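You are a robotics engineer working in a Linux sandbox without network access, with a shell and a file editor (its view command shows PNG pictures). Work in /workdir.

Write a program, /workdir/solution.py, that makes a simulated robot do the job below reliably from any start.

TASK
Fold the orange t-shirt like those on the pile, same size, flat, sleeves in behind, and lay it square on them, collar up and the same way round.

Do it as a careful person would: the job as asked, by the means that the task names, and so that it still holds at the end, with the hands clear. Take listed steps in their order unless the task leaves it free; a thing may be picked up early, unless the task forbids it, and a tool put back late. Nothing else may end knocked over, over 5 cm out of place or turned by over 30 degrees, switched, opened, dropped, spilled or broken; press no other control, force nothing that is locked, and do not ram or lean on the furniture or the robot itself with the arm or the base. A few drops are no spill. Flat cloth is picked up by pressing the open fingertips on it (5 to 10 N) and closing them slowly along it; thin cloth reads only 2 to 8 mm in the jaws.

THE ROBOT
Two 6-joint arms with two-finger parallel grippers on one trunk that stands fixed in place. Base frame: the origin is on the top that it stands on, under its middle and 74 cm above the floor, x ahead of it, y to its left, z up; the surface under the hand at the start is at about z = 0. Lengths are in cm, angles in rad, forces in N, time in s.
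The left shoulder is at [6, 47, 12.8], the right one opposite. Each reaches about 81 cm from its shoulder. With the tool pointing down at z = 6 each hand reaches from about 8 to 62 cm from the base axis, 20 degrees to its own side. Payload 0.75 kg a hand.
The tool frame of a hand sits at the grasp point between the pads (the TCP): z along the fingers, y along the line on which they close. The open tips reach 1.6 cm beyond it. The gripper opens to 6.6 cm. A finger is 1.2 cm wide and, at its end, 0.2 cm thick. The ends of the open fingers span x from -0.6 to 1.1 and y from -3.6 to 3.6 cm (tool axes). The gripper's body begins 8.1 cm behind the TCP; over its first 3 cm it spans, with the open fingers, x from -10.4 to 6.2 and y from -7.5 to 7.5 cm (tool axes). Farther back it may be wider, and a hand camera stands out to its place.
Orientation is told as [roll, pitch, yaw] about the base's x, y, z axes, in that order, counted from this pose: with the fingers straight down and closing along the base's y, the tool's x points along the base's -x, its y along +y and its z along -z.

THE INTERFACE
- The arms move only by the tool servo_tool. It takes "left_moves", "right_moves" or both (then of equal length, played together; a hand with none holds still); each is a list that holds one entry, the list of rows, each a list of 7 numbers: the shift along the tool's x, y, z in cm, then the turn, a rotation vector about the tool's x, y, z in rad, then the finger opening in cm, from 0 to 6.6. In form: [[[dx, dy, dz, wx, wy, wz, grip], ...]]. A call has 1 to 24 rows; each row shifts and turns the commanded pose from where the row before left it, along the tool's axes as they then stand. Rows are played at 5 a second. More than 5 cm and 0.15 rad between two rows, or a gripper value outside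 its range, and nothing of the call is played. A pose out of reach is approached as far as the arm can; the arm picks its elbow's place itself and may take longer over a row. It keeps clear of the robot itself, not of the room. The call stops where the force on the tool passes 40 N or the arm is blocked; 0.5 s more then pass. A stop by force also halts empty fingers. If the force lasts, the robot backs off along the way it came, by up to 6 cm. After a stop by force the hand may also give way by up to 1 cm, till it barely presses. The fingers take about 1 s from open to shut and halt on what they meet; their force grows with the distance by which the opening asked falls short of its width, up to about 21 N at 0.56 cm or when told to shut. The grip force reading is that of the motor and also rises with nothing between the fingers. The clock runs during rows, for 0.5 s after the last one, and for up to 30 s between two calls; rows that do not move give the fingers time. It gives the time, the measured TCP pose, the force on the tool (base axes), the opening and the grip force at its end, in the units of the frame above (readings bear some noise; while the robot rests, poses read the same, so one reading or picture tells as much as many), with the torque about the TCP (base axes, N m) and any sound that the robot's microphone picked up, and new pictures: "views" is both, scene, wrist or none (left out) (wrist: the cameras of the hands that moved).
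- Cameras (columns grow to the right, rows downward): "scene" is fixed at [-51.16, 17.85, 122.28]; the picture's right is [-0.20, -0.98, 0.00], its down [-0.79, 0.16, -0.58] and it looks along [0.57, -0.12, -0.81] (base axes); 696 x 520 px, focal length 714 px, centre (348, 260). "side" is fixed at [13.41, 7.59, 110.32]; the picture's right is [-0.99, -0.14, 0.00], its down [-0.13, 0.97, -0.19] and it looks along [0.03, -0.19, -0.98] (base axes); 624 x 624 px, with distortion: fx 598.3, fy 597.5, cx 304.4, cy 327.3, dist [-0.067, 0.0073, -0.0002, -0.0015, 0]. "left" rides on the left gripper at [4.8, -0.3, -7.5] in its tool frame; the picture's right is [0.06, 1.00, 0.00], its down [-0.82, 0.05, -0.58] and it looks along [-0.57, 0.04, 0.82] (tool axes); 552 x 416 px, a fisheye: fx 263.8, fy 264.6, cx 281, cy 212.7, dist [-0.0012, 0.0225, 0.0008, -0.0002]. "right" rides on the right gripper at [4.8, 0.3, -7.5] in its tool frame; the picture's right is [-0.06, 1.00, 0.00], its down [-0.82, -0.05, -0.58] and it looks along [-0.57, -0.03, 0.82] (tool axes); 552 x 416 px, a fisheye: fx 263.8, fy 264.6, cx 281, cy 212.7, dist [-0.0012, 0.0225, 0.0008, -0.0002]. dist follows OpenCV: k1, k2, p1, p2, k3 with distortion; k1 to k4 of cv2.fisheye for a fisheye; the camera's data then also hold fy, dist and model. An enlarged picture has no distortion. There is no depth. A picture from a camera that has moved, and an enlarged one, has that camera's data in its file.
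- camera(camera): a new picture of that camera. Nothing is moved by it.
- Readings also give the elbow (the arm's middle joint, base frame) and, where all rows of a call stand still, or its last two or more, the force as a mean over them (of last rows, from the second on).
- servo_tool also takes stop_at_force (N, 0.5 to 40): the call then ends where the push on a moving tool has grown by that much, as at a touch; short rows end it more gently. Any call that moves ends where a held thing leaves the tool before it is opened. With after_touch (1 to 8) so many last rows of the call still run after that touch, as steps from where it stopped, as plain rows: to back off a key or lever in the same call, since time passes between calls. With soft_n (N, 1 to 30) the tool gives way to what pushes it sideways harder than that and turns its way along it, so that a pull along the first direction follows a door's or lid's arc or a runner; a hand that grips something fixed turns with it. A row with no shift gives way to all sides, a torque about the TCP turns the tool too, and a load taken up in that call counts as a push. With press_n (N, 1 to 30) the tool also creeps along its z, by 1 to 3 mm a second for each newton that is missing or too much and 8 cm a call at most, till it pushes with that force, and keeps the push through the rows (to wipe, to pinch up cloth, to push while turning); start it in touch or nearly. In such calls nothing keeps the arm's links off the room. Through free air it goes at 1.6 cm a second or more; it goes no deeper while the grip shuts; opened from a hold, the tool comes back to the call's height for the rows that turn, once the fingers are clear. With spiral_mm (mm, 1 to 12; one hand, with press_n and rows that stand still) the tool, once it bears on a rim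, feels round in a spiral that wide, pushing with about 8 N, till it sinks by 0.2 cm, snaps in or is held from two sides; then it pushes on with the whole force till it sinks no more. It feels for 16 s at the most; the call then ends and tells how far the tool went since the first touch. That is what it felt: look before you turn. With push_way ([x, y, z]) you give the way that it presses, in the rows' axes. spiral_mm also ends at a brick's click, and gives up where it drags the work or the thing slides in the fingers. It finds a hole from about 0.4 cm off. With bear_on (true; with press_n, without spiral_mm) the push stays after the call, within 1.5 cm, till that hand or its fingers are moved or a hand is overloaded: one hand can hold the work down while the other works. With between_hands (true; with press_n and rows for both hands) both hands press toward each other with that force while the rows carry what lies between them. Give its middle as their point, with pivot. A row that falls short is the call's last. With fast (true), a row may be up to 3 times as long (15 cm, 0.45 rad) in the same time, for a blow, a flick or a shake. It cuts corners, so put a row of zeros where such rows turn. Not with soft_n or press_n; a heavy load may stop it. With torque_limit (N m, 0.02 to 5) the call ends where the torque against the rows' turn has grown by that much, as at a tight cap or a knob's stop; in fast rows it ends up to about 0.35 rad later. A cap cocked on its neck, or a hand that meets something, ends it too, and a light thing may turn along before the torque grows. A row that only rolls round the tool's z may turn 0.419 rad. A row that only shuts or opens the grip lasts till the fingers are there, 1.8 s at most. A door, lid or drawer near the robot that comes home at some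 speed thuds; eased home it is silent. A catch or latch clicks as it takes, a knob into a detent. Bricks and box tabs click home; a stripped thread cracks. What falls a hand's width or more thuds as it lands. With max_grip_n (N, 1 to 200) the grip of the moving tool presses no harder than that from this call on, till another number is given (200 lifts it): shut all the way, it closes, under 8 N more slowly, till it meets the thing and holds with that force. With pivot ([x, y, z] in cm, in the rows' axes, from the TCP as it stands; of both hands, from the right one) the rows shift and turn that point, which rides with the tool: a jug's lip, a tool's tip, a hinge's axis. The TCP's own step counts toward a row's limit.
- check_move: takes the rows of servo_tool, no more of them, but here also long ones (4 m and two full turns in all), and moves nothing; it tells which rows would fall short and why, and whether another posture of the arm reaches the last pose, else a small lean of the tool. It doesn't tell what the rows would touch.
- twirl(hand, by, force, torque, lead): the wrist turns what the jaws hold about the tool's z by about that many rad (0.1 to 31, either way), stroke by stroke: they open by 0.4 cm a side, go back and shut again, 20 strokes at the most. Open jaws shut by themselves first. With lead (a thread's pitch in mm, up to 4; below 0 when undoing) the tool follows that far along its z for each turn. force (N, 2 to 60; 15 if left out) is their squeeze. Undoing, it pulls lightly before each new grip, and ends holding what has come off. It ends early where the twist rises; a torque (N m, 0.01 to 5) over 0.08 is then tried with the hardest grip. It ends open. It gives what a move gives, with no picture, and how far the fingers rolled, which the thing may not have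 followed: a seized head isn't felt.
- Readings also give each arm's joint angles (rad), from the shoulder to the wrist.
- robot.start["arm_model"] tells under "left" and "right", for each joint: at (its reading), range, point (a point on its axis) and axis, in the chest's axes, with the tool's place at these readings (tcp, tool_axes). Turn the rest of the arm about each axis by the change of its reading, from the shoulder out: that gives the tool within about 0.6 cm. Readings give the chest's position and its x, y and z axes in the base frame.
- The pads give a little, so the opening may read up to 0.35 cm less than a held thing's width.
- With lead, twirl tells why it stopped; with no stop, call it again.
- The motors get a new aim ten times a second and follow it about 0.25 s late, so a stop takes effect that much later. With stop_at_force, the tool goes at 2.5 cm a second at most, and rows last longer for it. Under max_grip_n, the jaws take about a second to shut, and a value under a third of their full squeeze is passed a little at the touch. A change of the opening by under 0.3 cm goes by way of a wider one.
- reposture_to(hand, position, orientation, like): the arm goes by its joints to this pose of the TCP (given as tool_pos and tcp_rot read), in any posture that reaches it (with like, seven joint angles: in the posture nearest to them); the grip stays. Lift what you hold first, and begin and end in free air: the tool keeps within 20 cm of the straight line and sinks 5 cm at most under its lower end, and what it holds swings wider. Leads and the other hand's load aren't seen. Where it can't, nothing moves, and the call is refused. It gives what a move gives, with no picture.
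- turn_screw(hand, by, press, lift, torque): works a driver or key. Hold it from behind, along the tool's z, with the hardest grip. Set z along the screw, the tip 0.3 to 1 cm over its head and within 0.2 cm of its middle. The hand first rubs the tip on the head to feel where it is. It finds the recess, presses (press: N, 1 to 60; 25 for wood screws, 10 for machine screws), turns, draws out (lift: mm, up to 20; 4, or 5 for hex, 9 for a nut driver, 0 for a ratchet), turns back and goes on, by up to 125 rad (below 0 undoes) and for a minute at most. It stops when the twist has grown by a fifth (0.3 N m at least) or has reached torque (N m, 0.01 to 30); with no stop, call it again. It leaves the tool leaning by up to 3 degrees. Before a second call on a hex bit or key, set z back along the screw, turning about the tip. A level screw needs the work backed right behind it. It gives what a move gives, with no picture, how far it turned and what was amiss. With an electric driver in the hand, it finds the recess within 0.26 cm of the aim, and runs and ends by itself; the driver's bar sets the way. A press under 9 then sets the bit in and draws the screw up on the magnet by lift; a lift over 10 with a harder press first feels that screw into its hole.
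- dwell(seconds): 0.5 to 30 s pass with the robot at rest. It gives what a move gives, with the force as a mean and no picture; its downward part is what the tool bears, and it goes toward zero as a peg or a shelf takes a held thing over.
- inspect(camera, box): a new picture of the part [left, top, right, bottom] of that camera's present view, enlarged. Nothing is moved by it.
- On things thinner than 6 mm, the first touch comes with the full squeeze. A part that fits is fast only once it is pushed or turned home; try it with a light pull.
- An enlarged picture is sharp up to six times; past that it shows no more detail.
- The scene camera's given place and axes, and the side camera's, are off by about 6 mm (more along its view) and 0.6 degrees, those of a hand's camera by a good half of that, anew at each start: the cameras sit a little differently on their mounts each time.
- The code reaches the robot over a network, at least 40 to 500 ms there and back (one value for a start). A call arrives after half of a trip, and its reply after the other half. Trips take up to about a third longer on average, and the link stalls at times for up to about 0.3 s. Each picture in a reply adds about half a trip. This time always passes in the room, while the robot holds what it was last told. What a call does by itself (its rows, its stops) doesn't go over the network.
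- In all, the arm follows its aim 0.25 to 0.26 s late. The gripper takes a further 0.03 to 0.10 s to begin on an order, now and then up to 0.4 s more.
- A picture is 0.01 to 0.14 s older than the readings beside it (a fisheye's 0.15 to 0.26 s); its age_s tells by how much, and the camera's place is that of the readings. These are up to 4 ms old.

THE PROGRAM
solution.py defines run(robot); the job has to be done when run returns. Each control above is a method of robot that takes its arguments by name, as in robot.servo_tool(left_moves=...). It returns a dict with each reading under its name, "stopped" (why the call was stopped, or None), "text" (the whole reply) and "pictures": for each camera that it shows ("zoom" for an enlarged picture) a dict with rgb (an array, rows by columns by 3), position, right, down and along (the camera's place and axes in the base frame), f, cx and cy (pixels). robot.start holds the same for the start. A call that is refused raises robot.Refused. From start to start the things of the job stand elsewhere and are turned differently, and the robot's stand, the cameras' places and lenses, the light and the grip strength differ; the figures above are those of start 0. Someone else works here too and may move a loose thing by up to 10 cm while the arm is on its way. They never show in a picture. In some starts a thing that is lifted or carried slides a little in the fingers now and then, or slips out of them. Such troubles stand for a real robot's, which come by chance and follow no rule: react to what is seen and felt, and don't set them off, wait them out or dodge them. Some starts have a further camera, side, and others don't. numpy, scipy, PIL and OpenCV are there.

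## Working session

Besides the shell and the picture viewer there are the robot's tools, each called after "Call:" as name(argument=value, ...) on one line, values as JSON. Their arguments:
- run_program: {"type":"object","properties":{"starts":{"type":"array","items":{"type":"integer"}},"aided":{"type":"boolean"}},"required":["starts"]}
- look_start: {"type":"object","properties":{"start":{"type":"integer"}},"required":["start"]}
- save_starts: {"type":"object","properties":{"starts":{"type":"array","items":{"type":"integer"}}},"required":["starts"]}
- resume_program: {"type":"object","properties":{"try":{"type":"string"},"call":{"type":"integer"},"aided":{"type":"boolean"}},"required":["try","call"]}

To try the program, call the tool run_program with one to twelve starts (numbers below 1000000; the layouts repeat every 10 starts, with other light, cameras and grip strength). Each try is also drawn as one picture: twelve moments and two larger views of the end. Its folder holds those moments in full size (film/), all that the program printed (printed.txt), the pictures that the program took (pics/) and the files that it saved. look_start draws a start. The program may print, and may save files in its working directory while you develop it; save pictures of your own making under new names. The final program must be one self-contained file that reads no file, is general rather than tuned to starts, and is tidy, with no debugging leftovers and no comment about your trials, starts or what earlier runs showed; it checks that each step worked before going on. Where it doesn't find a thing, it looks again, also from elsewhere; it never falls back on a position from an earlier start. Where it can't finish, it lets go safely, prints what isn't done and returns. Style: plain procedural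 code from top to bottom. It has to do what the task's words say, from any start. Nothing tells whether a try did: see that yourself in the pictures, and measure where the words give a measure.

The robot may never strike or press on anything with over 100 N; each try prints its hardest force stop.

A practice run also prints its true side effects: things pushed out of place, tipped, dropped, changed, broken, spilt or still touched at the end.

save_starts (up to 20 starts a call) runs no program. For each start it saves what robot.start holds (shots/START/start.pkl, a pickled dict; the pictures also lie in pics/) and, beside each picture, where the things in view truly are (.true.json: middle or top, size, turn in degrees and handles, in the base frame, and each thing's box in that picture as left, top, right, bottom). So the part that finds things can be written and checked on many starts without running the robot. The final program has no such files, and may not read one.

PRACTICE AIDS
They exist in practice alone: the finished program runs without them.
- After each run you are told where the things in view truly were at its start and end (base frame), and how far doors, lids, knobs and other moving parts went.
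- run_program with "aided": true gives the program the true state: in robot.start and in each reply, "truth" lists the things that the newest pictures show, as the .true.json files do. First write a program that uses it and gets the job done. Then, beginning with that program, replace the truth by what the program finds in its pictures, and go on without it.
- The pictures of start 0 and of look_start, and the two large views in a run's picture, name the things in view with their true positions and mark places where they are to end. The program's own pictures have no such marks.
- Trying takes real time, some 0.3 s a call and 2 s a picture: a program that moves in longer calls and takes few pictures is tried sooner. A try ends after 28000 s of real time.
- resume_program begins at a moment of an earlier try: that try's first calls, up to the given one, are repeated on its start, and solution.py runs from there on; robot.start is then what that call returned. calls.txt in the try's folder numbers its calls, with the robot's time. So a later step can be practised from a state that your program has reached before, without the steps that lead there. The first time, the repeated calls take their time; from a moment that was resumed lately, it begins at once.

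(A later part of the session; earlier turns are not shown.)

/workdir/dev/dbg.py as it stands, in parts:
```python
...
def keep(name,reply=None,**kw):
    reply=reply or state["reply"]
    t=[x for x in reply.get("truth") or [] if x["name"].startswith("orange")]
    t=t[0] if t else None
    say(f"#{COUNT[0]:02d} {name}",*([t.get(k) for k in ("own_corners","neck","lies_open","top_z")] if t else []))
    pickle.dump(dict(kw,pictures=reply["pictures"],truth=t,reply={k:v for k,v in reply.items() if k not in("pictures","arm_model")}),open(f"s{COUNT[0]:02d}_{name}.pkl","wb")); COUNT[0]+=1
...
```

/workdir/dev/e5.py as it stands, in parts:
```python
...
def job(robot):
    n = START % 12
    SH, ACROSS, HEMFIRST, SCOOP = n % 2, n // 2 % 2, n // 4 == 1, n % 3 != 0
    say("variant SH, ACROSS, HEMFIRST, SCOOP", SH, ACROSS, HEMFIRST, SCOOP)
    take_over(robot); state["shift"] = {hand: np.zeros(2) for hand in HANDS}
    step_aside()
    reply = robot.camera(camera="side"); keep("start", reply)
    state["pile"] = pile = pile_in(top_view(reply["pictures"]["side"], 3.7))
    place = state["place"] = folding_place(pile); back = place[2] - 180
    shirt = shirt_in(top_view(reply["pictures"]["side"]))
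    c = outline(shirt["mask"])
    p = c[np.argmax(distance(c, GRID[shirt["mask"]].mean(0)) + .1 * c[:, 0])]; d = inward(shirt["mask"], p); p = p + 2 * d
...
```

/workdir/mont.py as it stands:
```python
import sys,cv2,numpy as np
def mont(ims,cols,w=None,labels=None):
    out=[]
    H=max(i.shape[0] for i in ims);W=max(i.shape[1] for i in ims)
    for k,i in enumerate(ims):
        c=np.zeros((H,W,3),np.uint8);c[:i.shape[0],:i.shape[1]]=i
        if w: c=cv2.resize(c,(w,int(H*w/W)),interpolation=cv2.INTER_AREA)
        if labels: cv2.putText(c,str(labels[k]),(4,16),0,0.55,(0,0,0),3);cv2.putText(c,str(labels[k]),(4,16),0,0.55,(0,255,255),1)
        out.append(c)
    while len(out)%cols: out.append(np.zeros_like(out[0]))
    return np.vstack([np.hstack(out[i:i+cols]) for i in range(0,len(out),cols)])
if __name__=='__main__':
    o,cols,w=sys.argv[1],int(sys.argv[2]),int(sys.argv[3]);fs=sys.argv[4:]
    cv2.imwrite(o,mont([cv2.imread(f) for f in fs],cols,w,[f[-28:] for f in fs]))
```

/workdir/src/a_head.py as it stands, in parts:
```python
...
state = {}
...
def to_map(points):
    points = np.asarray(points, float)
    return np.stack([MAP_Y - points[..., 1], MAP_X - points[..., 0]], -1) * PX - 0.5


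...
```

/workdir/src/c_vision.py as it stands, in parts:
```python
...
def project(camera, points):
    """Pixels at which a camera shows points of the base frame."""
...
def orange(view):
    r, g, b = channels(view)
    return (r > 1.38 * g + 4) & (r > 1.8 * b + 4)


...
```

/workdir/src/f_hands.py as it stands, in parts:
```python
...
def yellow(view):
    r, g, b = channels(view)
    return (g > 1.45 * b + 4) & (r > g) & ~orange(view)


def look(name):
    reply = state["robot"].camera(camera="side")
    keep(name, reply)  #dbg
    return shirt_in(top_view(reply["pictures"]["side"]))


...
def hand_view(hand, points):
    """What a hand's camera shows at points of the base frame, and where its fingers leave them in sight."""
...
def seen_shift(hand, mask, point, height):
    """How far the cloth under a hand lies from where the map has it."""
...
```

```bash
cd /workdir; for n in 0 1 2 3 4 5 6 7 8 9 10 23; do echo "== $n"; grep -v '^  \[\|^shift\|^#\|^pinched\|^held\|^  File\|^    \|^Trace\|stops so far\|^place' runs/008_start$n/log.txt | cut -c1-150| sed 's/variant SH, ACROSS, HEMFIRST, SCOOP//' | tr '\n' ';' | cut -c1-1100; echo; done
cat > tv.py <<'E'
import sys,glob,pickle,re
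from mont import mont
for f in 'a_head c_vision'.split(): exec(open(f'/workdir/src/{f}.py').read())
def tview(cam,z,box,res):
    xs = box[1]-(np.arange(int((box[1]-box[0])*res))+.5)/res
    ys = box[3]-(np.arange(int((box[3]-box[2])*res))+.5)/res
    X, Y = np.meshgrid(xs, ys, indexing="ij")
    uv = project(cam, np.stack([X, Y, np.full_like(X, z)], -1)).astype(np.float32)
    return cv2.remap(cam["rgb"], uv[..., 0], uv[..., 1], cv2.INTER_CUBIC)
def show(f,box=(4,64,-18,52),res=8,cam=None):
    d=pickle.load(open(f,'rb'));P=d['pictures']
    c=P[cam] if cam in P else P.get('zoom') or P.get('side') or list(P.values())[0]
    im=tview(c,1.0,box,res)[...,::-1].copy()
    t=d.get('truth')
    px=lambda p:(int((box[3]-p[1])*res),int((box[1]-p[0])*res))
    for x in range(-10,70,10):
        for y in range(-60,90,10): cv2.drawMarker(im,px((x,y)),(0,0,0) if y else (0,0,255),0,3)
    if t:
        for p,n in zip(t['own_corners']+[t['neck']],['h0','h1','s2','s3','n']):
            cv2.circle(im,px(p),2,(255,0,255),-1);cv2.putText(im,n,px(p),0,.35,(255,255,255),1)
    return im
if __name__=='__main__':
    cols=int(sys.argv[1]);res=float(sys.argv[2]);fs=[f for f in sys.argv[3:] if '*' not in f]
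    import os; kw={'box':eval(os.environ['BOX'])} if 'BOX' in os.environ else {}
    cv2.imwrite(os.environ.get('OUT','v/a.png'),mont([show(f,res=res,**kw) for f in fs],cols,None,[f[14:-4] for f in fs]))
E
python tv.py 5 5 runs/008_start*/s*_hemlaid.pkl runs/008_start*/s*_shlaid.pkl
```

```text
== 0
 0 0 False False;<run_path>.Setback: the cloth did not come taut;;

== 1
 1 0 False True;span 48.5;hem 51.8 [52.0, 12.7, 10.0];span 44.3;hem 13.9 [48.8, 9.3, 2.0];span 24.7;flat [33.9, 19.2, 153.0] 118.6 area 1342.0;flat [32.9, 16.8, 148.8] 121.2 area 1296.0;sleeve 1 [9.1, 21.1];sleeve -1 [9.9, -18.4];hem 1 [-12.1, 14.4];hem -1 [-12.6, -16.0];strip [31.5, 17.3, 145.1] 40.9 16.3;  TEXT ["right hand out of reach, approached as far as the arm can: row 1 (row 1: the arm would meet the robot's body; short by 0.9 cm and 0.0 rad)"];  TEXT ["right hand out of reach, approached as far as the arm can: row 1 (row 1: the arm would meet the robot's body; short by 0.9 cm and 0.0 rad)"];half [34.9, 15.8, -40.5] 33.2 17.9;span 11.2;

== 2
 0 1 False True;span 45.7;hem 69.0 [50.4, 14.2, 12.0];span 41.5;hem 14.1 [47.7, 10.9, 10.0];span 24.3;flat [32.5, 13.7, 145.5] 102.6 area 1320.7;sleeve 1 [10.6, 22.8];sleeve -1 [9.1, -21.0];hem 1 [-14.8, 14.3];hem -1 [-17.1, -8.9];strip [33.4, 14.0, 151.8] 43.2 20.1;half [43.1, 8.8, -29.7] 21.4 20.5;<run_path>.Setback: stopped in row 3 (right hand): the force on the tool passed its limit at 40 N (the readings are from after the stop); the commande;;

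== 3
 1 1 False False;span 48.4;hem 52.2 [52.5, 13.5, 10.0];span 44.1;hem 13.4 [50.3, 10.2, 4.0];span 25.2;flat [30.2, 15.3, 152.4] 136.1 area 1323.1;flat [30.5, 15.8, 149.7] 93.2 area 1367.4;sleeve 1 [7.5, 22.9];sleeve -1 [8.5, -22.1];hem 1 [-15.7, 14.9];hem -1 [-18.7, -11.6];strip [30.5, 15.8, 152.7] 43.9 21.4;half [39.5, 11.7, 62.7] 22.4 21.2;span 18.7;

== 4
 0 0 True True;<run_path>.Setback: the cloth did not come taut;;

== 5
 1 0 True True;span 48.8;hem 56.0 [53.0, 13.4, 10.0];span 42.3;hem 18.9 [49.7, 7.8, 0.0];span 24.5;flat [32.9, 21.5, 160.1] 122.3 area 1304.1;  TEXT ["left hand out of reach, approached as far as the arm can: row 1 (row 1: the arm would meet the robot's body; short by 0.9 cm and 0.0 rad)"];<run_path>.Setback: the fingers caught no cloth;;

== 6
 0 1 True False;span 49.1;hem 42.7 [52.7, 12.6, 2.0];span 44.3;hem 16.3 [49.8, 8.0, 2.0];span 26.1;flat [31.5, 16.7, 153.4] 96.8 area 1375.4;hem 1 [-18.2, 13.5];hem -1 [-19.0, -12.6];sleeve 1 [6.7, 24.1];sleeve -1 [6.0, -20.1];strip [33.2, 16.1, 155.4] 42.8 25.4;<run_path>.Setback: the fingers caught no cloth;;

== 7
 1 1 True True;span 47.6;hem 54.4 [51.7, 13.4, 6.0];span 41.7;hem 15.8 [47.6, 11.3, 18.0];span 24.4;flat [33.1, 22.6, 154.4] 107.0 area 1303.7;flat [34.1, 23.6, 159.1] 94.3 area 1248.7;hem 1 [-14.5, 15.2];hem -1 [-17.8, -14.3];sleeve 1 [9.5, 21.5];<run_path>.Setback: stopped in row 3 (left hand): the force on the tool passed its limit at 62 N (the readings are from after the stop); the commanded;;

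== 8
 0 0 False True;span 42.9;hem 51.4 [53.2, 9.5, 352.0];span 41.7;hem 11.0 [48.5, 7.1, 0.0];span 23.9;flat [33.1, 17.5, 155.4] 148.4 area 1199.7;sleeve 1 [11.1, 17.4];sleeve -1 [9.9, -19.8];hem 1 [-11.7, 12.2];hem -1 [-12.6, -13.2];strip [31.1, 15.4, 158.2] 37.7 21.5;half [43.5, 10.7, 58.2] 24.1 20.4;<run_path>.Setback: stopped in row 3 (right hand): the force on the tool passed its limit at 40 N (the readings are from after the stop); the commande;;

== 9
 1 0 False False;span 49.3;hem 41.9 [28.4, 13.6, 178.0];  TEXT ['stopped in row 1 (right hand): the held thing left the tool; the commanded pose is now the measured one'];<run_path>.Setback: the cloth did not come taut;;

== 10
 0 1 False True;span 47.1;hem 35.7 [52.6, 11.4, 6.0];span 43.4;hem 18.6 [47.4, 6.7, 10.0];span 24.4;flat [32.6, 19.4, 156.5] 97.2 area 1312.3;sleeve 1 [10.2, 19.0];sleeve -1 [10.2, -21.0];hem 1 [-14.9, 14.8];hem -1 [-15.2, -13.5];strip [31.8, 19.6, 160.2] 43.2 21.3;  TEXT ["left hand out of reach, approached as far as the arm can: row 1 (row 1: the arm would meet the robot's body; short by 1.2 cm and 0.0 rad)"];<run_path>.Setback: the fingers caught no cloth;;

== 23
 1 1 False True;span 48.3;hem 33.1 [26.9, 15.8, 174.0];span 43.3;hem 22.1 [48.7, 11.2, 6.0];span 25.3;flat [30.6, 14.0, 148.4] 108.2 area 1351.0;flat [30.6, 14.8, 147.6] 103.4 area 1368.2;sleeve 1 [8.0, 23.6];sleeve -1 [8.8, -20.1];hem 1 [-17.7, 11.9];hem -1 [-17.7, -11.3];<run_path>.Setback: the fingers caught no cloth;;
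```

View /workdir/v/a.png

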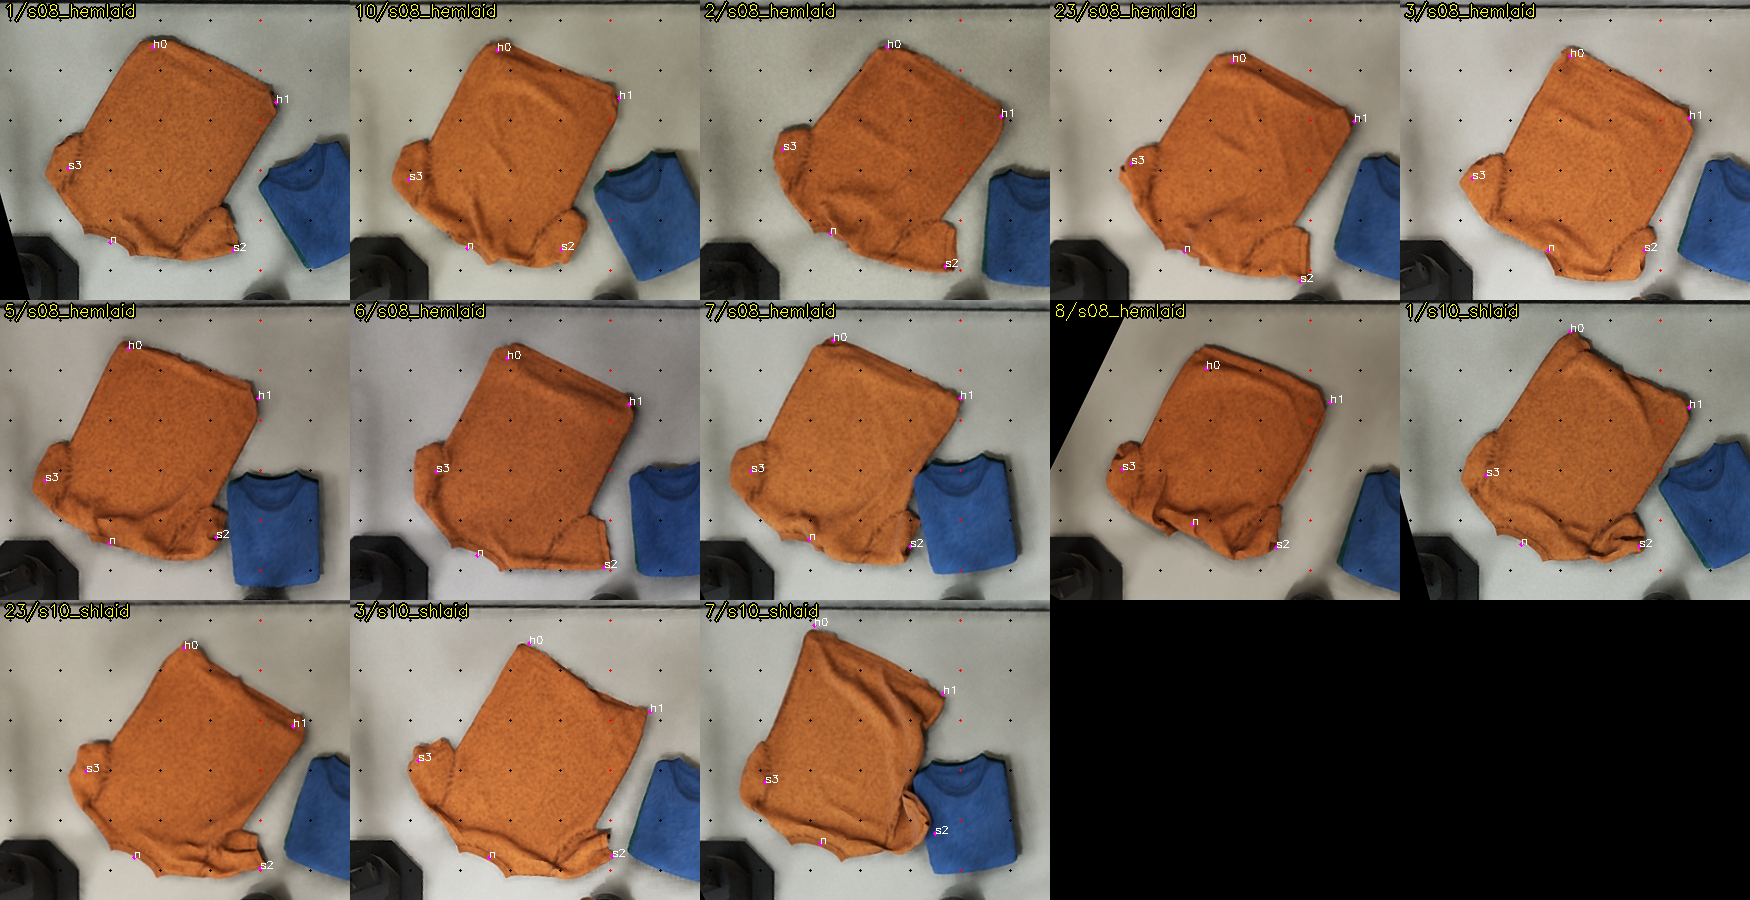

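```bash
cd /workdir && F=""; for n in 2 3 8 6 10; do F="$F $(ls runs/008_start$n/s*_{sleeve1,sleeve-1,hem1,hem-1}.pkl | sort)  $(ls runs/008_start$n/s*_z{half,strip}.pkl 2>/dev/null| sort | tail -1)"; done; BOX="(8,60,-10,48)" python tv.py 5 6 $F
```

```text
(no output)
```

View /workdir/v/a.png

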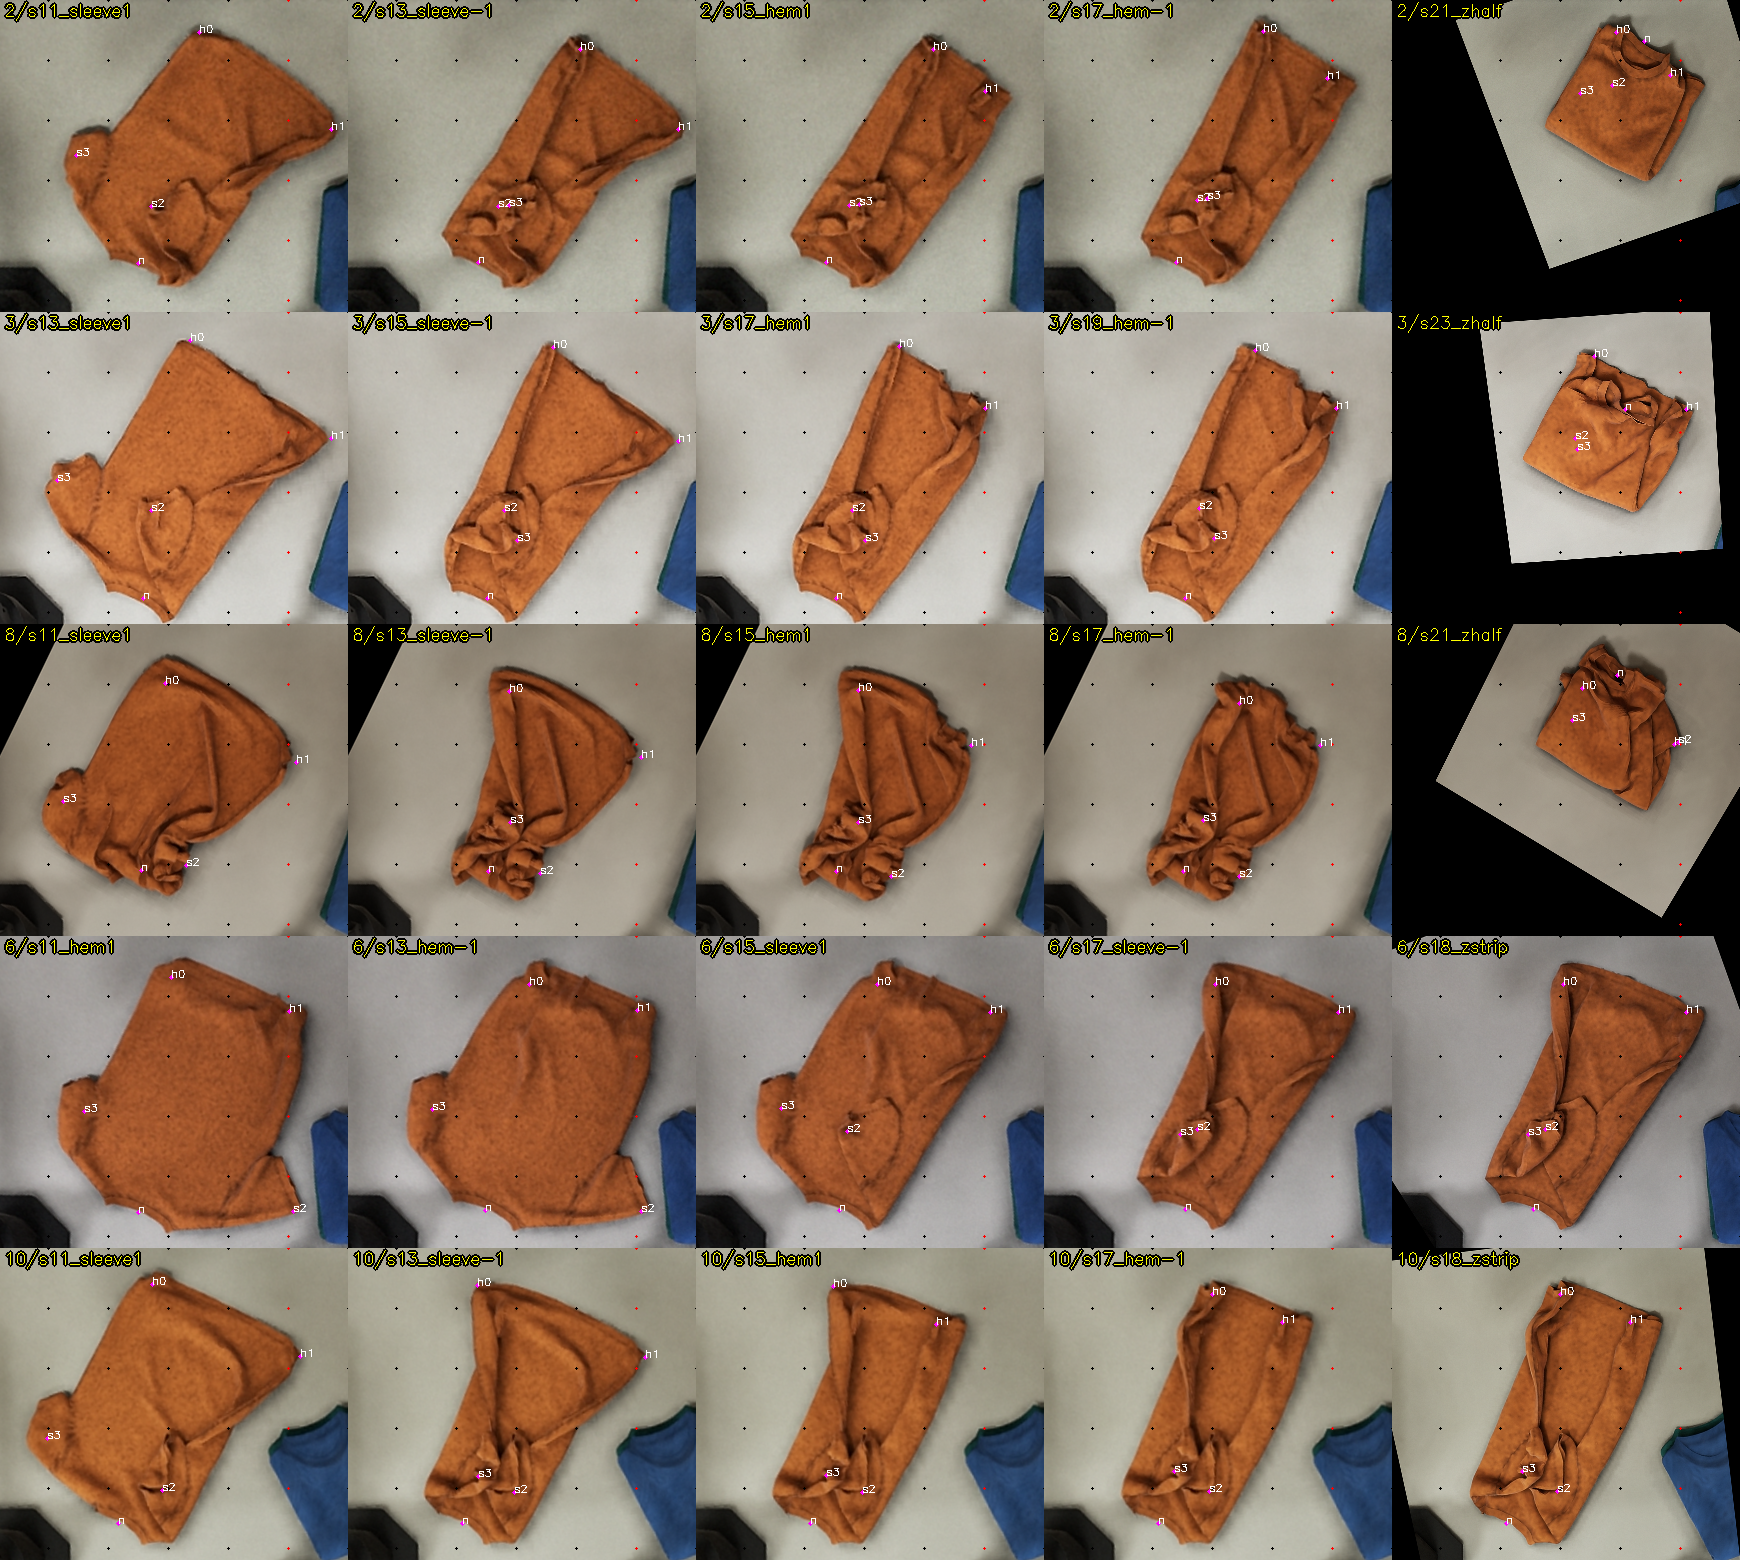

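```bash
cd /workdir && cat > raw.py <<'E'
import sys,pickle,cv2,os
from mont import mont
cols,w=int(sys.argv[1]),int(sys.argv[2]);ims=[];L=[]
for f in sys.argv[3:]:
    if '*' in f: continue
    for k,c in pickle.load(open(f,'rb'))['pictures'].items(): ims.append(c['rgb'][...,::-1]);L.append(f[14:-4]+' '+k[0])
cv2.imwrite(os.environ.get('OUT','v/a.png'),mont(ims,cols,w,L))
E
R=runs/008_start; python raw.py 3 560 ${R}6/*zflat.pkl ${R}2/*zstrip.pkl ${R}2/*zhalf.pkl ${R}3/*zhalf.pkl ${R}3/*zlift.pkl ${R}3/*zend.pkl; for n in 2 8; do grep -B7 -A3 'passed its limit' $R$n/log.txt | head -11| cut -c1-170; done; for n in 6 10 23 0; do echo; grep -B6 Traceback $R$n/log.txt | cut -c1-150; done; grep shift ${R}2/log.txt | cut -c7-| tr '\n' ';'; echo; grep shift ${R}6/log.txt | cut -c7-| tr '\n' ';'
```

```text
  [1655s 194.7] l [51.7, 18.1, 5.5, -29.7, 13.5, -7.7, 6.6] err [0.1, 0.2, -0.0] F [0.9, -0.9, 3.0] gap 6.6
  [1655s 194.7] r [39.4, -2.1, 5.5, -29.7, 0.0, 0.0, 6.6] err [0.1, -0.1, -1.0] F [-3.4, -4.7, 0.3] gap 6.6
#22 hover [[54.6, 10.6, 0.9], [47.4, 1.6, 0.9], [45.8, 11.3, 2.1], [44.4, 16.6, 1.0]] [53.1, 5.9, 0.8] 0.3 4.3
shift left [0.8, 0.4] mismatch 1.4 of 128.4
shift right [-0.2, 0.8] mismatch 0.9 of 119.5
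  [1665s 197.5] l [50.7, 16.6, 1.5, -29.7, -18.4, -32.1, 5.0] err [0.1, 0.0, 0.6] F [-6.4, 4.9, 13.5] gap 4.9
  [1665s 197.5] r [40.0, 0.0, 1.5, -29.7, 18.4, 32.1, 5.0] err [0.1, 0.1, 0.3] F [-7.3, -8.7, 14.6] gap 5.1
  TEXT ['stops so far: 1, the hardest at 40 N', 'stopped in row 3 (right hand): the force on the tool passed its limit at 40 N (the readings are from after the stop); the
  [1674s 198.6] l [49.2, 14.0, 1.5, -29.7, -18.4, -32.1, 5.0] err [1.5, 2.6, 0.5] F [5.7, -0.4, 2.5] gap 5.0
  [1674s 198.6] r [41.5, 2.6, 1.5, -29.7, 18.4, 32.1, 5.0] err [-0.9, -1.9, 0.3] F [4.1, 4.5, 2.6] gap 5.0
Traceback (most recent call last):
#22 hover [[49.3, 16.3, 1.7], [40.0, 1.0, 0.4], [40.2, 0.2, 0.9], [43.9, 17.9, 3.6]] [51.4, 10.5, 2.0] 0.3 5.5
shift left [-0.2, -2.2] mismatch 1.7 of 123.9
shift right [-1.0, 0.2] mismatch 0.5 of 117.9
  [1552s 192.1] l [50.8, 17.4, 1.5, -31.8, -19.5, -31.5, 5.0] err [0.2, 0.1, 1.2] F [-11.5, 8.1, 19.9] gap 4.8
  [1552s 192.1] r [37.8, 0.2, 1.5, -31.8, 19.5, 31.5, 5.0] err [0.2, -0.2, 0.3] F [-4.4, -5.9, 14.5] gap 5.0
  TEXT ['stops so far: 1, the hardest at 40 N', 'stopped in row 3 (right hand): the force on the tool passed its limit at 40 N (the readings are from after the stop); the
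  [1563s 193.1] l [49.2, 14.9, 1.5, -31.8, -19.5, -31.5, 5.0] err [1.6, 2.7, 1.2] F [3.3, -0.2, 4.0] gap 5.0
  [1563s 193.1] r [39.4, 2.7, 1.5, -31.8, 19.5, 31.5, 5.0] err [-1.2, -2.5, 0.4] F [2.8, 3.3, 0.1] gap 5.0
Traceback (most recent call last):

shift left [-0.4, 0.2] mismatch 1.6 of 118.6
shift right [-0.2, -1.6] mismatch 1.4 of 117.5
  [1560s 201.4] l [19.2, 31.3, -0.2, 65.4, -8.3, -18.2, 4.5] err [0.6, -0.5, 0.4] F [-4.3, 3.4, 25.3] gap 4.4
  [1560s 201.4] r [12.8, 16.0, -0.2, 65.4, 11.2, 24.5, 4.5] err [0.8, -0.1, 0.4] F [-0.7, -4.1, 14.4] gap 4.4
  [1613s 209.6] l [19.2, 31.3, 0.3, 65.4, -8.3, -18.2, 0.0] err [0.5, -0.3, -0.1] F [1.5, -1.6, 6.3] gap 0.6
  [1613s 209.6] r [12.8, 16.0, 0.3, 65.4, 11.2, 24.5, 0.0] err [0.4, 0.1, -0.1] F [-0.8, -8.4, 9.2] gap 0.0
Traceback (most recent call last):

shift right [0.0, -2.2] mismatch 2.6 of 121.5
  TEXT ["left hand out of reach, approached as far as the arm can: row 1 (row 1: the arm would meet the robot's body; short by 1.2 cm and 0.0 rad)"]
  [1233s 169.2] l [18.1, 33.7, -0.2, 70.2, -6.8, -18.8, 4.5] err [0.3, -0.5, 4.1] F [0.5, -1.3, 3.7] gap 4.4
  [1233s 169.2] r [12.4, 17.0, -0.2, 70.2, 10.5, 29.2, 4.5] err [-0.1, -0.4, 0.3] F [0.9, 11.0, -1.8] gap 4.5
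  [1245s 171.5] l [18.1, 33.7, -0.7, 70.2, -6.8, -18.8, 0.0] err [0.3, -0.5, 4.0] F [1.1, -0.6, 0.8] gap 0.0
  [1245s 171.5] r [12.4, 17.0, -1.2, 70.2, 10.5, 29.2, 0.0] err [0.0, -0.2, 1.2] F [0.1, 7.7, 1.2] gap 0.0
Traceback (most recent call last):

hem -1 [-17.7, -11.3]
  [1556s 213.0] l [51.6, 14.9, 5.5, -32.4, 14.4, -9.1, 6.6] err [0.4, 0.3, -0.5] F [0.0, -0.6, 1.9] gap 6.6
#18 hover [[52.8, 11.5, 1.4], [42.2, -3.9, 1.7], [26.6, 21.6, 1.9], [23.8, 23.8, 2.8]] [12.5, 25.1, 0.2] 0.6 4.4
shift left [-0.2, 0.2] mismatch 2.0 of 130.2
  [1561s 214.6] l [50.9, 14.9, -0.2, -32.4, 14.4, -9.1, 4.0] err [0.8, -0.0, 0.8] F [0.5, 0.0, 12.7] gap 4.0
  [1573s 216.9] l [50.9, 14.9, 0.2, -32.4, 14.4, -9.1, 0.0] err [0.3, -0.7, 0.3] F [4.4, -6.0, 9.2] gap 0.0
Traceback (most recent call last):

  [375s 34.7] l [46.0, 27.6, 34.0, -55.0, 0.0, -0.0, 0.0] err [0.2, -0.4, -1.5] F [-1.4, 0.5, -5.5] gap 0.4
  [375s 34.7] r [46.0, -15.6, 34.0, 55.0, 0.0, 0.0, 0.0] err [0.1, 0.5, -1.9] F [-1.7, 0.4, -5.6] gap 0.4
  [381s 35.5] l [46.0, 29.6, 34.0, -55.0, 0.0, -0.0, 0.0] err [0.2, -0.5, -1.5] F [-2.8, -0.7, -5.7] gap 0.4
  [381s 35.5] r [46.0, -17.6, 34.0, 55.0, 0.0, 0.0, 0.0] err [0.0, 0.9, -1.3] F [10.6, 10.5, 7.5] gap 0.4
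  [389s 36.3] l [46.0, 31.6, 34.0, -55.0, 0.0, -0.0, 0.0] err [0.1, -1.1, -1.3] F [6.2, -6.6, 3.6] gap 0.4
  [389s 36.3] r [46.0, -19.6, 34.0, 55.0, 0.0, 0.0, 0.0] err [-0.3, 1.4, -1.4] F [7.6, 9.9, 4.3] gap 0.4
Traceback (most recent call last):
left [0.8, 0.4] mismatch 3.6 of 134.3;right [0.2, 1.0] mismatch 0.8 of 118.2;right [1.2, 0.8] mismatch 1.3 of 127.6;left [0.8, 0.6] mismatch 1.1 of 127.3;right [0.4, 0.6] mismatch 0.8 of 124.0;left [0.4, 0.6] mismatch 1.7 of 123.4;left [0.8, 0.4] mismatch 1.7 of 129.7;left [0.6, 0.2] mismatch 1.3 of 124.3;left [1.2, 0.0] mismatch 1.3 of 129.5;left [0.8, 0.2] mismatch 1.4 of 119.4;right [0.2, 0.4] mismatch 1.1 of 118.0;left [0.8, 0.4] mismatch 1.4 of 128.4;right [-0.2, 0.8] mismatch 0.9 of 119.5;
left [0.0, -0.2] mismatch 2.4 of 134.6;right [0.0, -0.2] mismatch 0.9 of 118.5;right [-0.2, -0.4] mismatch 1.7 of 128.6;left [0.0, 0.6] mismatch 2.2 of 127.3;right [0.0, -0.2] mismatch 1.9 of 130.8;left [0.6, -0.2] mismatch 1.6 of 129.5;left [0.0, 1.0] mismatch 4.1 of 133.8;left [0.0, -0.4] mismatch 2.7 of 125.2;left [-0.2, 0.2] mismatch 2.1 of 125.7;left [-0.4, 0.2] mismatch 1.6 of 118.6;right [-0.2, -1.6] mismatch 1.4 of 117.5;
```

View /workdir/v/a.png

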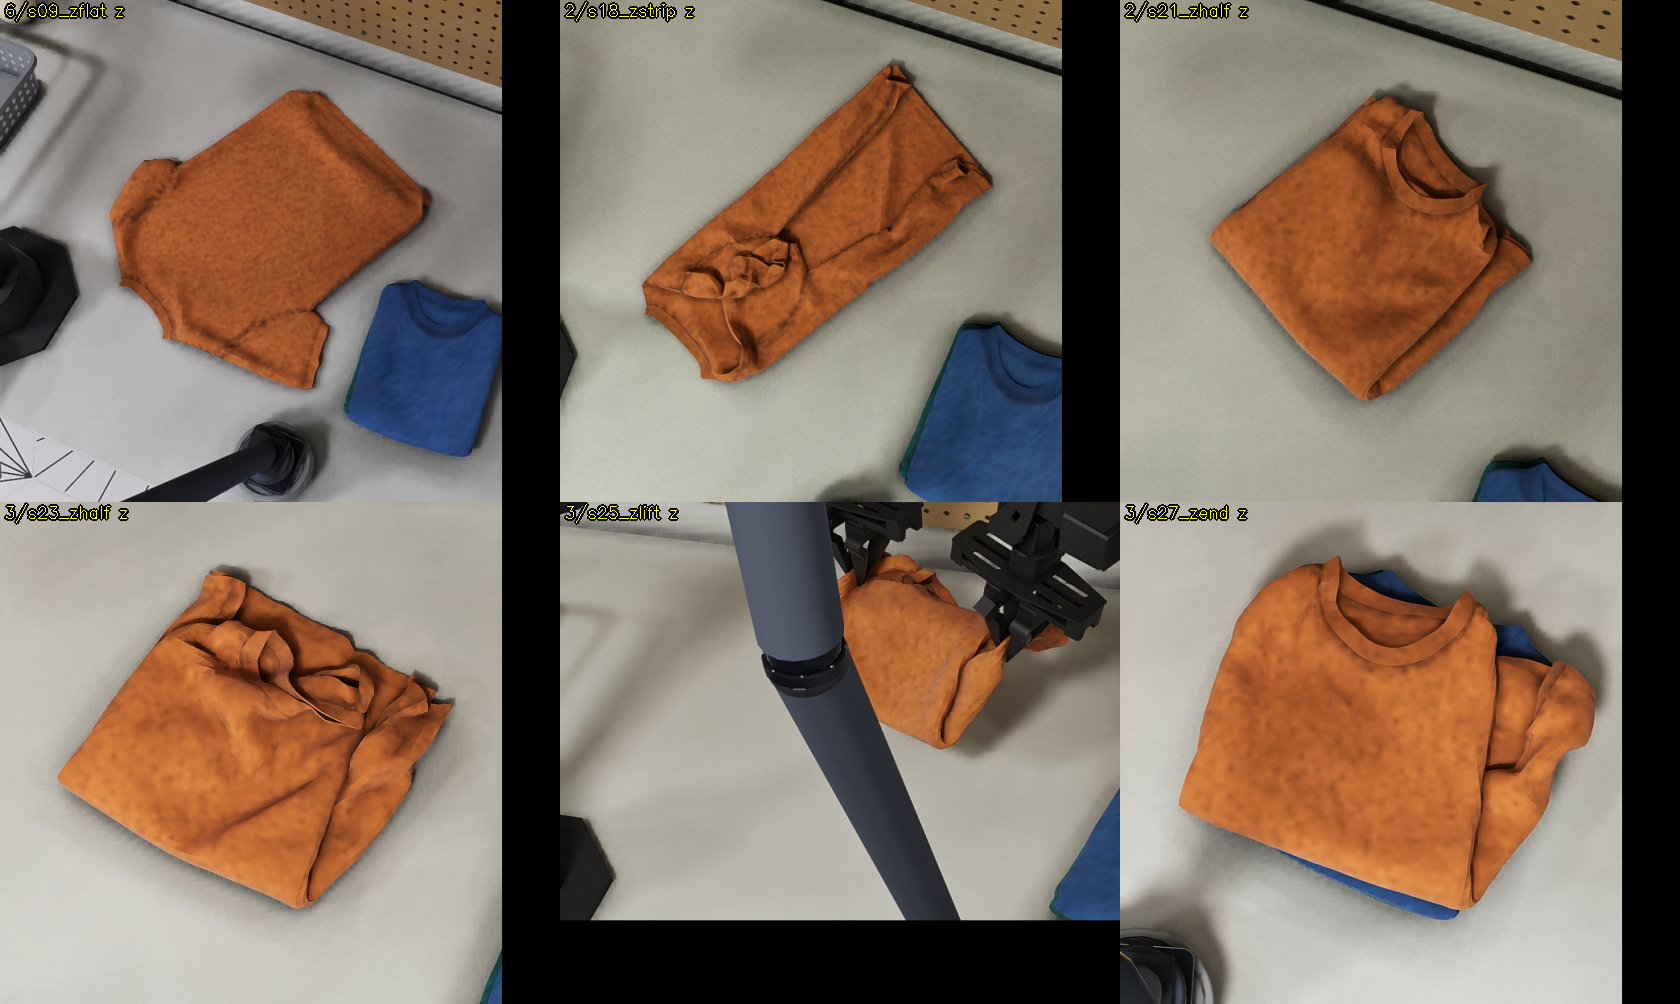

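```bash
cd /workdir && R=runs/008_start; BOX="(18,62,-25,45)" python tv.py 6 4 $R{1,2,8,9,10,23}/*dragged.pkl $R{1,2,8,9,10,23}/*diag.pkl $R{1,2,8,6,10,23}/*rect.pkl $R{3,5,7}/*diag.pkl $R{3,5,7}/*rect.pkl
cat > hv.py <<'E'
import sys,pickle,os
from mont import mont
for f in 'a_head b_motion c_vision f_hands'.split(): exec(open(f'/workdir/src/{f}.py').read())
say=lambda *a:None
ims=[];L=[]
for f in sys.argv[2:]:
    d=pickle.load(open(f,'rb'));state['reply']=dict(d['reply'],pictures=d['pictures']);state['shift']=d['shift']
    for h,(p,*_) in d['spots'].items():
        sh,m=seen_shift(h,d['mask'],p,0.7)
        g=-np.stack(np.meshgrid(*[np.arange(-120,121)/10]*2,indexing='ij'),-1)
        v,free=hand_view(h,np.dstack([p+sh+g,np.full(g.shape[:2],0.7)]))
        o=(orange(v)|yellow(v)).astype(np.uint8)
        v=v[...,::-1].copy();v[~free]//=2
        mm=cv2.remap(d['mask'].astype(np.uint8),to_map(p+g).astype(np.float32),None,cv2.INTER_NEAREST)
        cv2.drawContours(v,cv2.findContours(mm,1,1)[0],-1,(0,255,0));cv2.drawContours(v,cv2.findContours(o,1,1)[0],-1,(255,0,255));cv2.circle(v,(120,120),3,(255,0,0),-1)
        ims.append(v);L.append(f[14:-10]+h[0]+str(np.round(sh,1)))
cv2.imwrite(os.environ.get('OUT','v/a.png'),mont(ims,int(sys.argv[1]),None,L))
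E
OUT=v/b.png python hv.py 6 ${R}6/s{07,12,19}_hover.pkl ${R}10/s{07,16,19}_hover.pkl ${R}8/s22_hover.pkl
```

```text
Traceback (most recent call last):
  File "/workdir/tv.py", line 25, in <module>
    cv2.imwrite(os.environ.get('OUT','v/a.png'),mont([show(f,res=res,**kw) for f in fs],cols,None,[f[14:-4] for f in fs]))
                                                ~~~~^^^^^^^^^^^^^^^^^^^^^^^^^^^^^^^^^^^^^^^^^^^^^^^^^^^^^^^^^^^^^^^^^^^^^
  File "/workdir/mont.py", line 4, in mont
    H=max(i.shape[0] for i in ims);W=max(i.shape[1] for i in ims)
ValueError: max() iterable argument is empty
```

View /workdir/v/a.png

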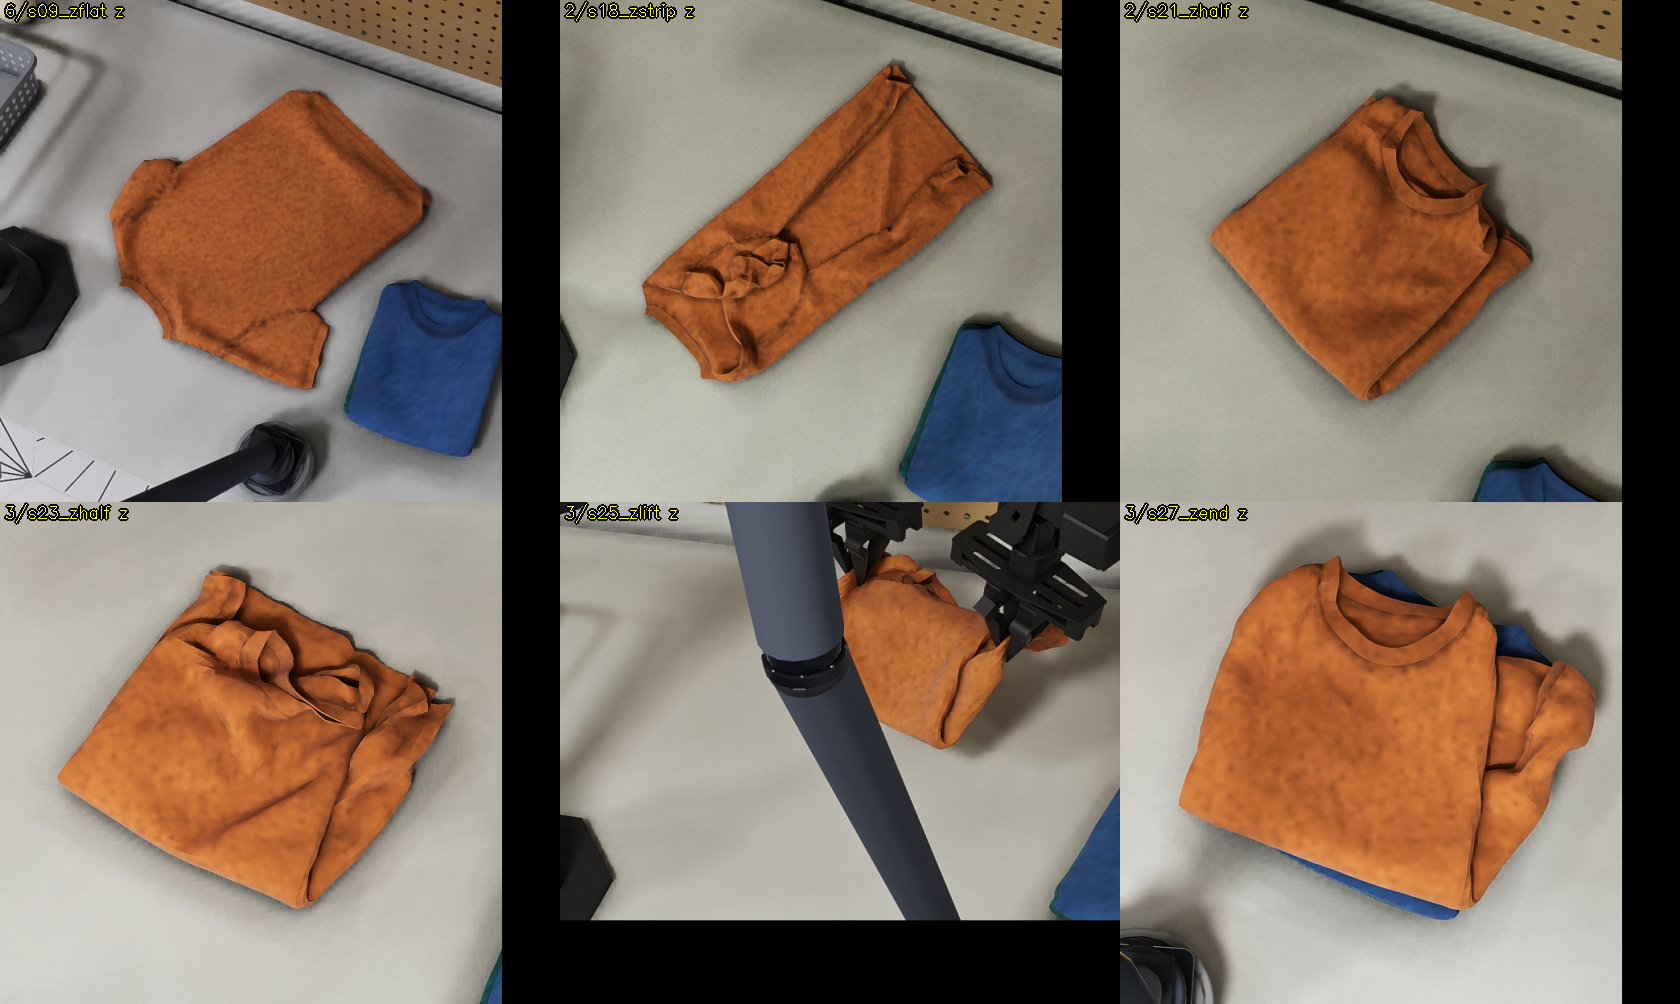

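View /workdir/v/b.png

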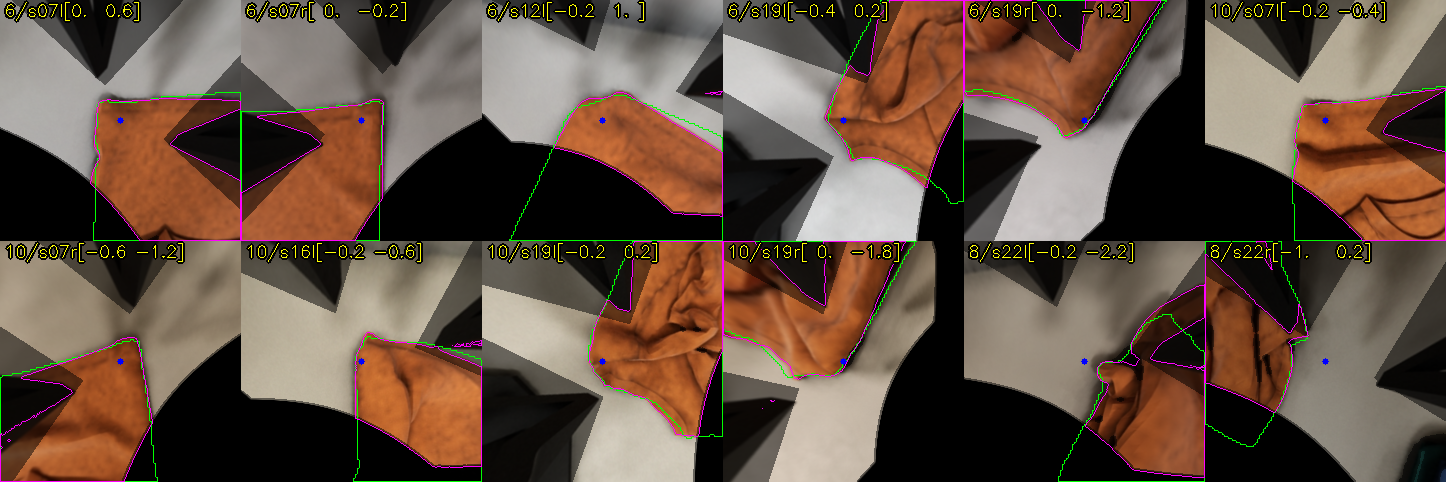

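```bash
cd /workdir && BOX="(18,62,-25,45)" python tv.py 6 4 runs/008_start{1,2,8,9,10,23}/*dragged.pkl runs/008_start{1,2,8,9,10,23}/*diag.pkl runs/008_start{1,2,8,6,10,23}/*rect.pkl runs/008_start{3,5,7}/*diag.pkl runs/008_start{3,5,7}/*rect.pkl
```

```text
(no output)
```

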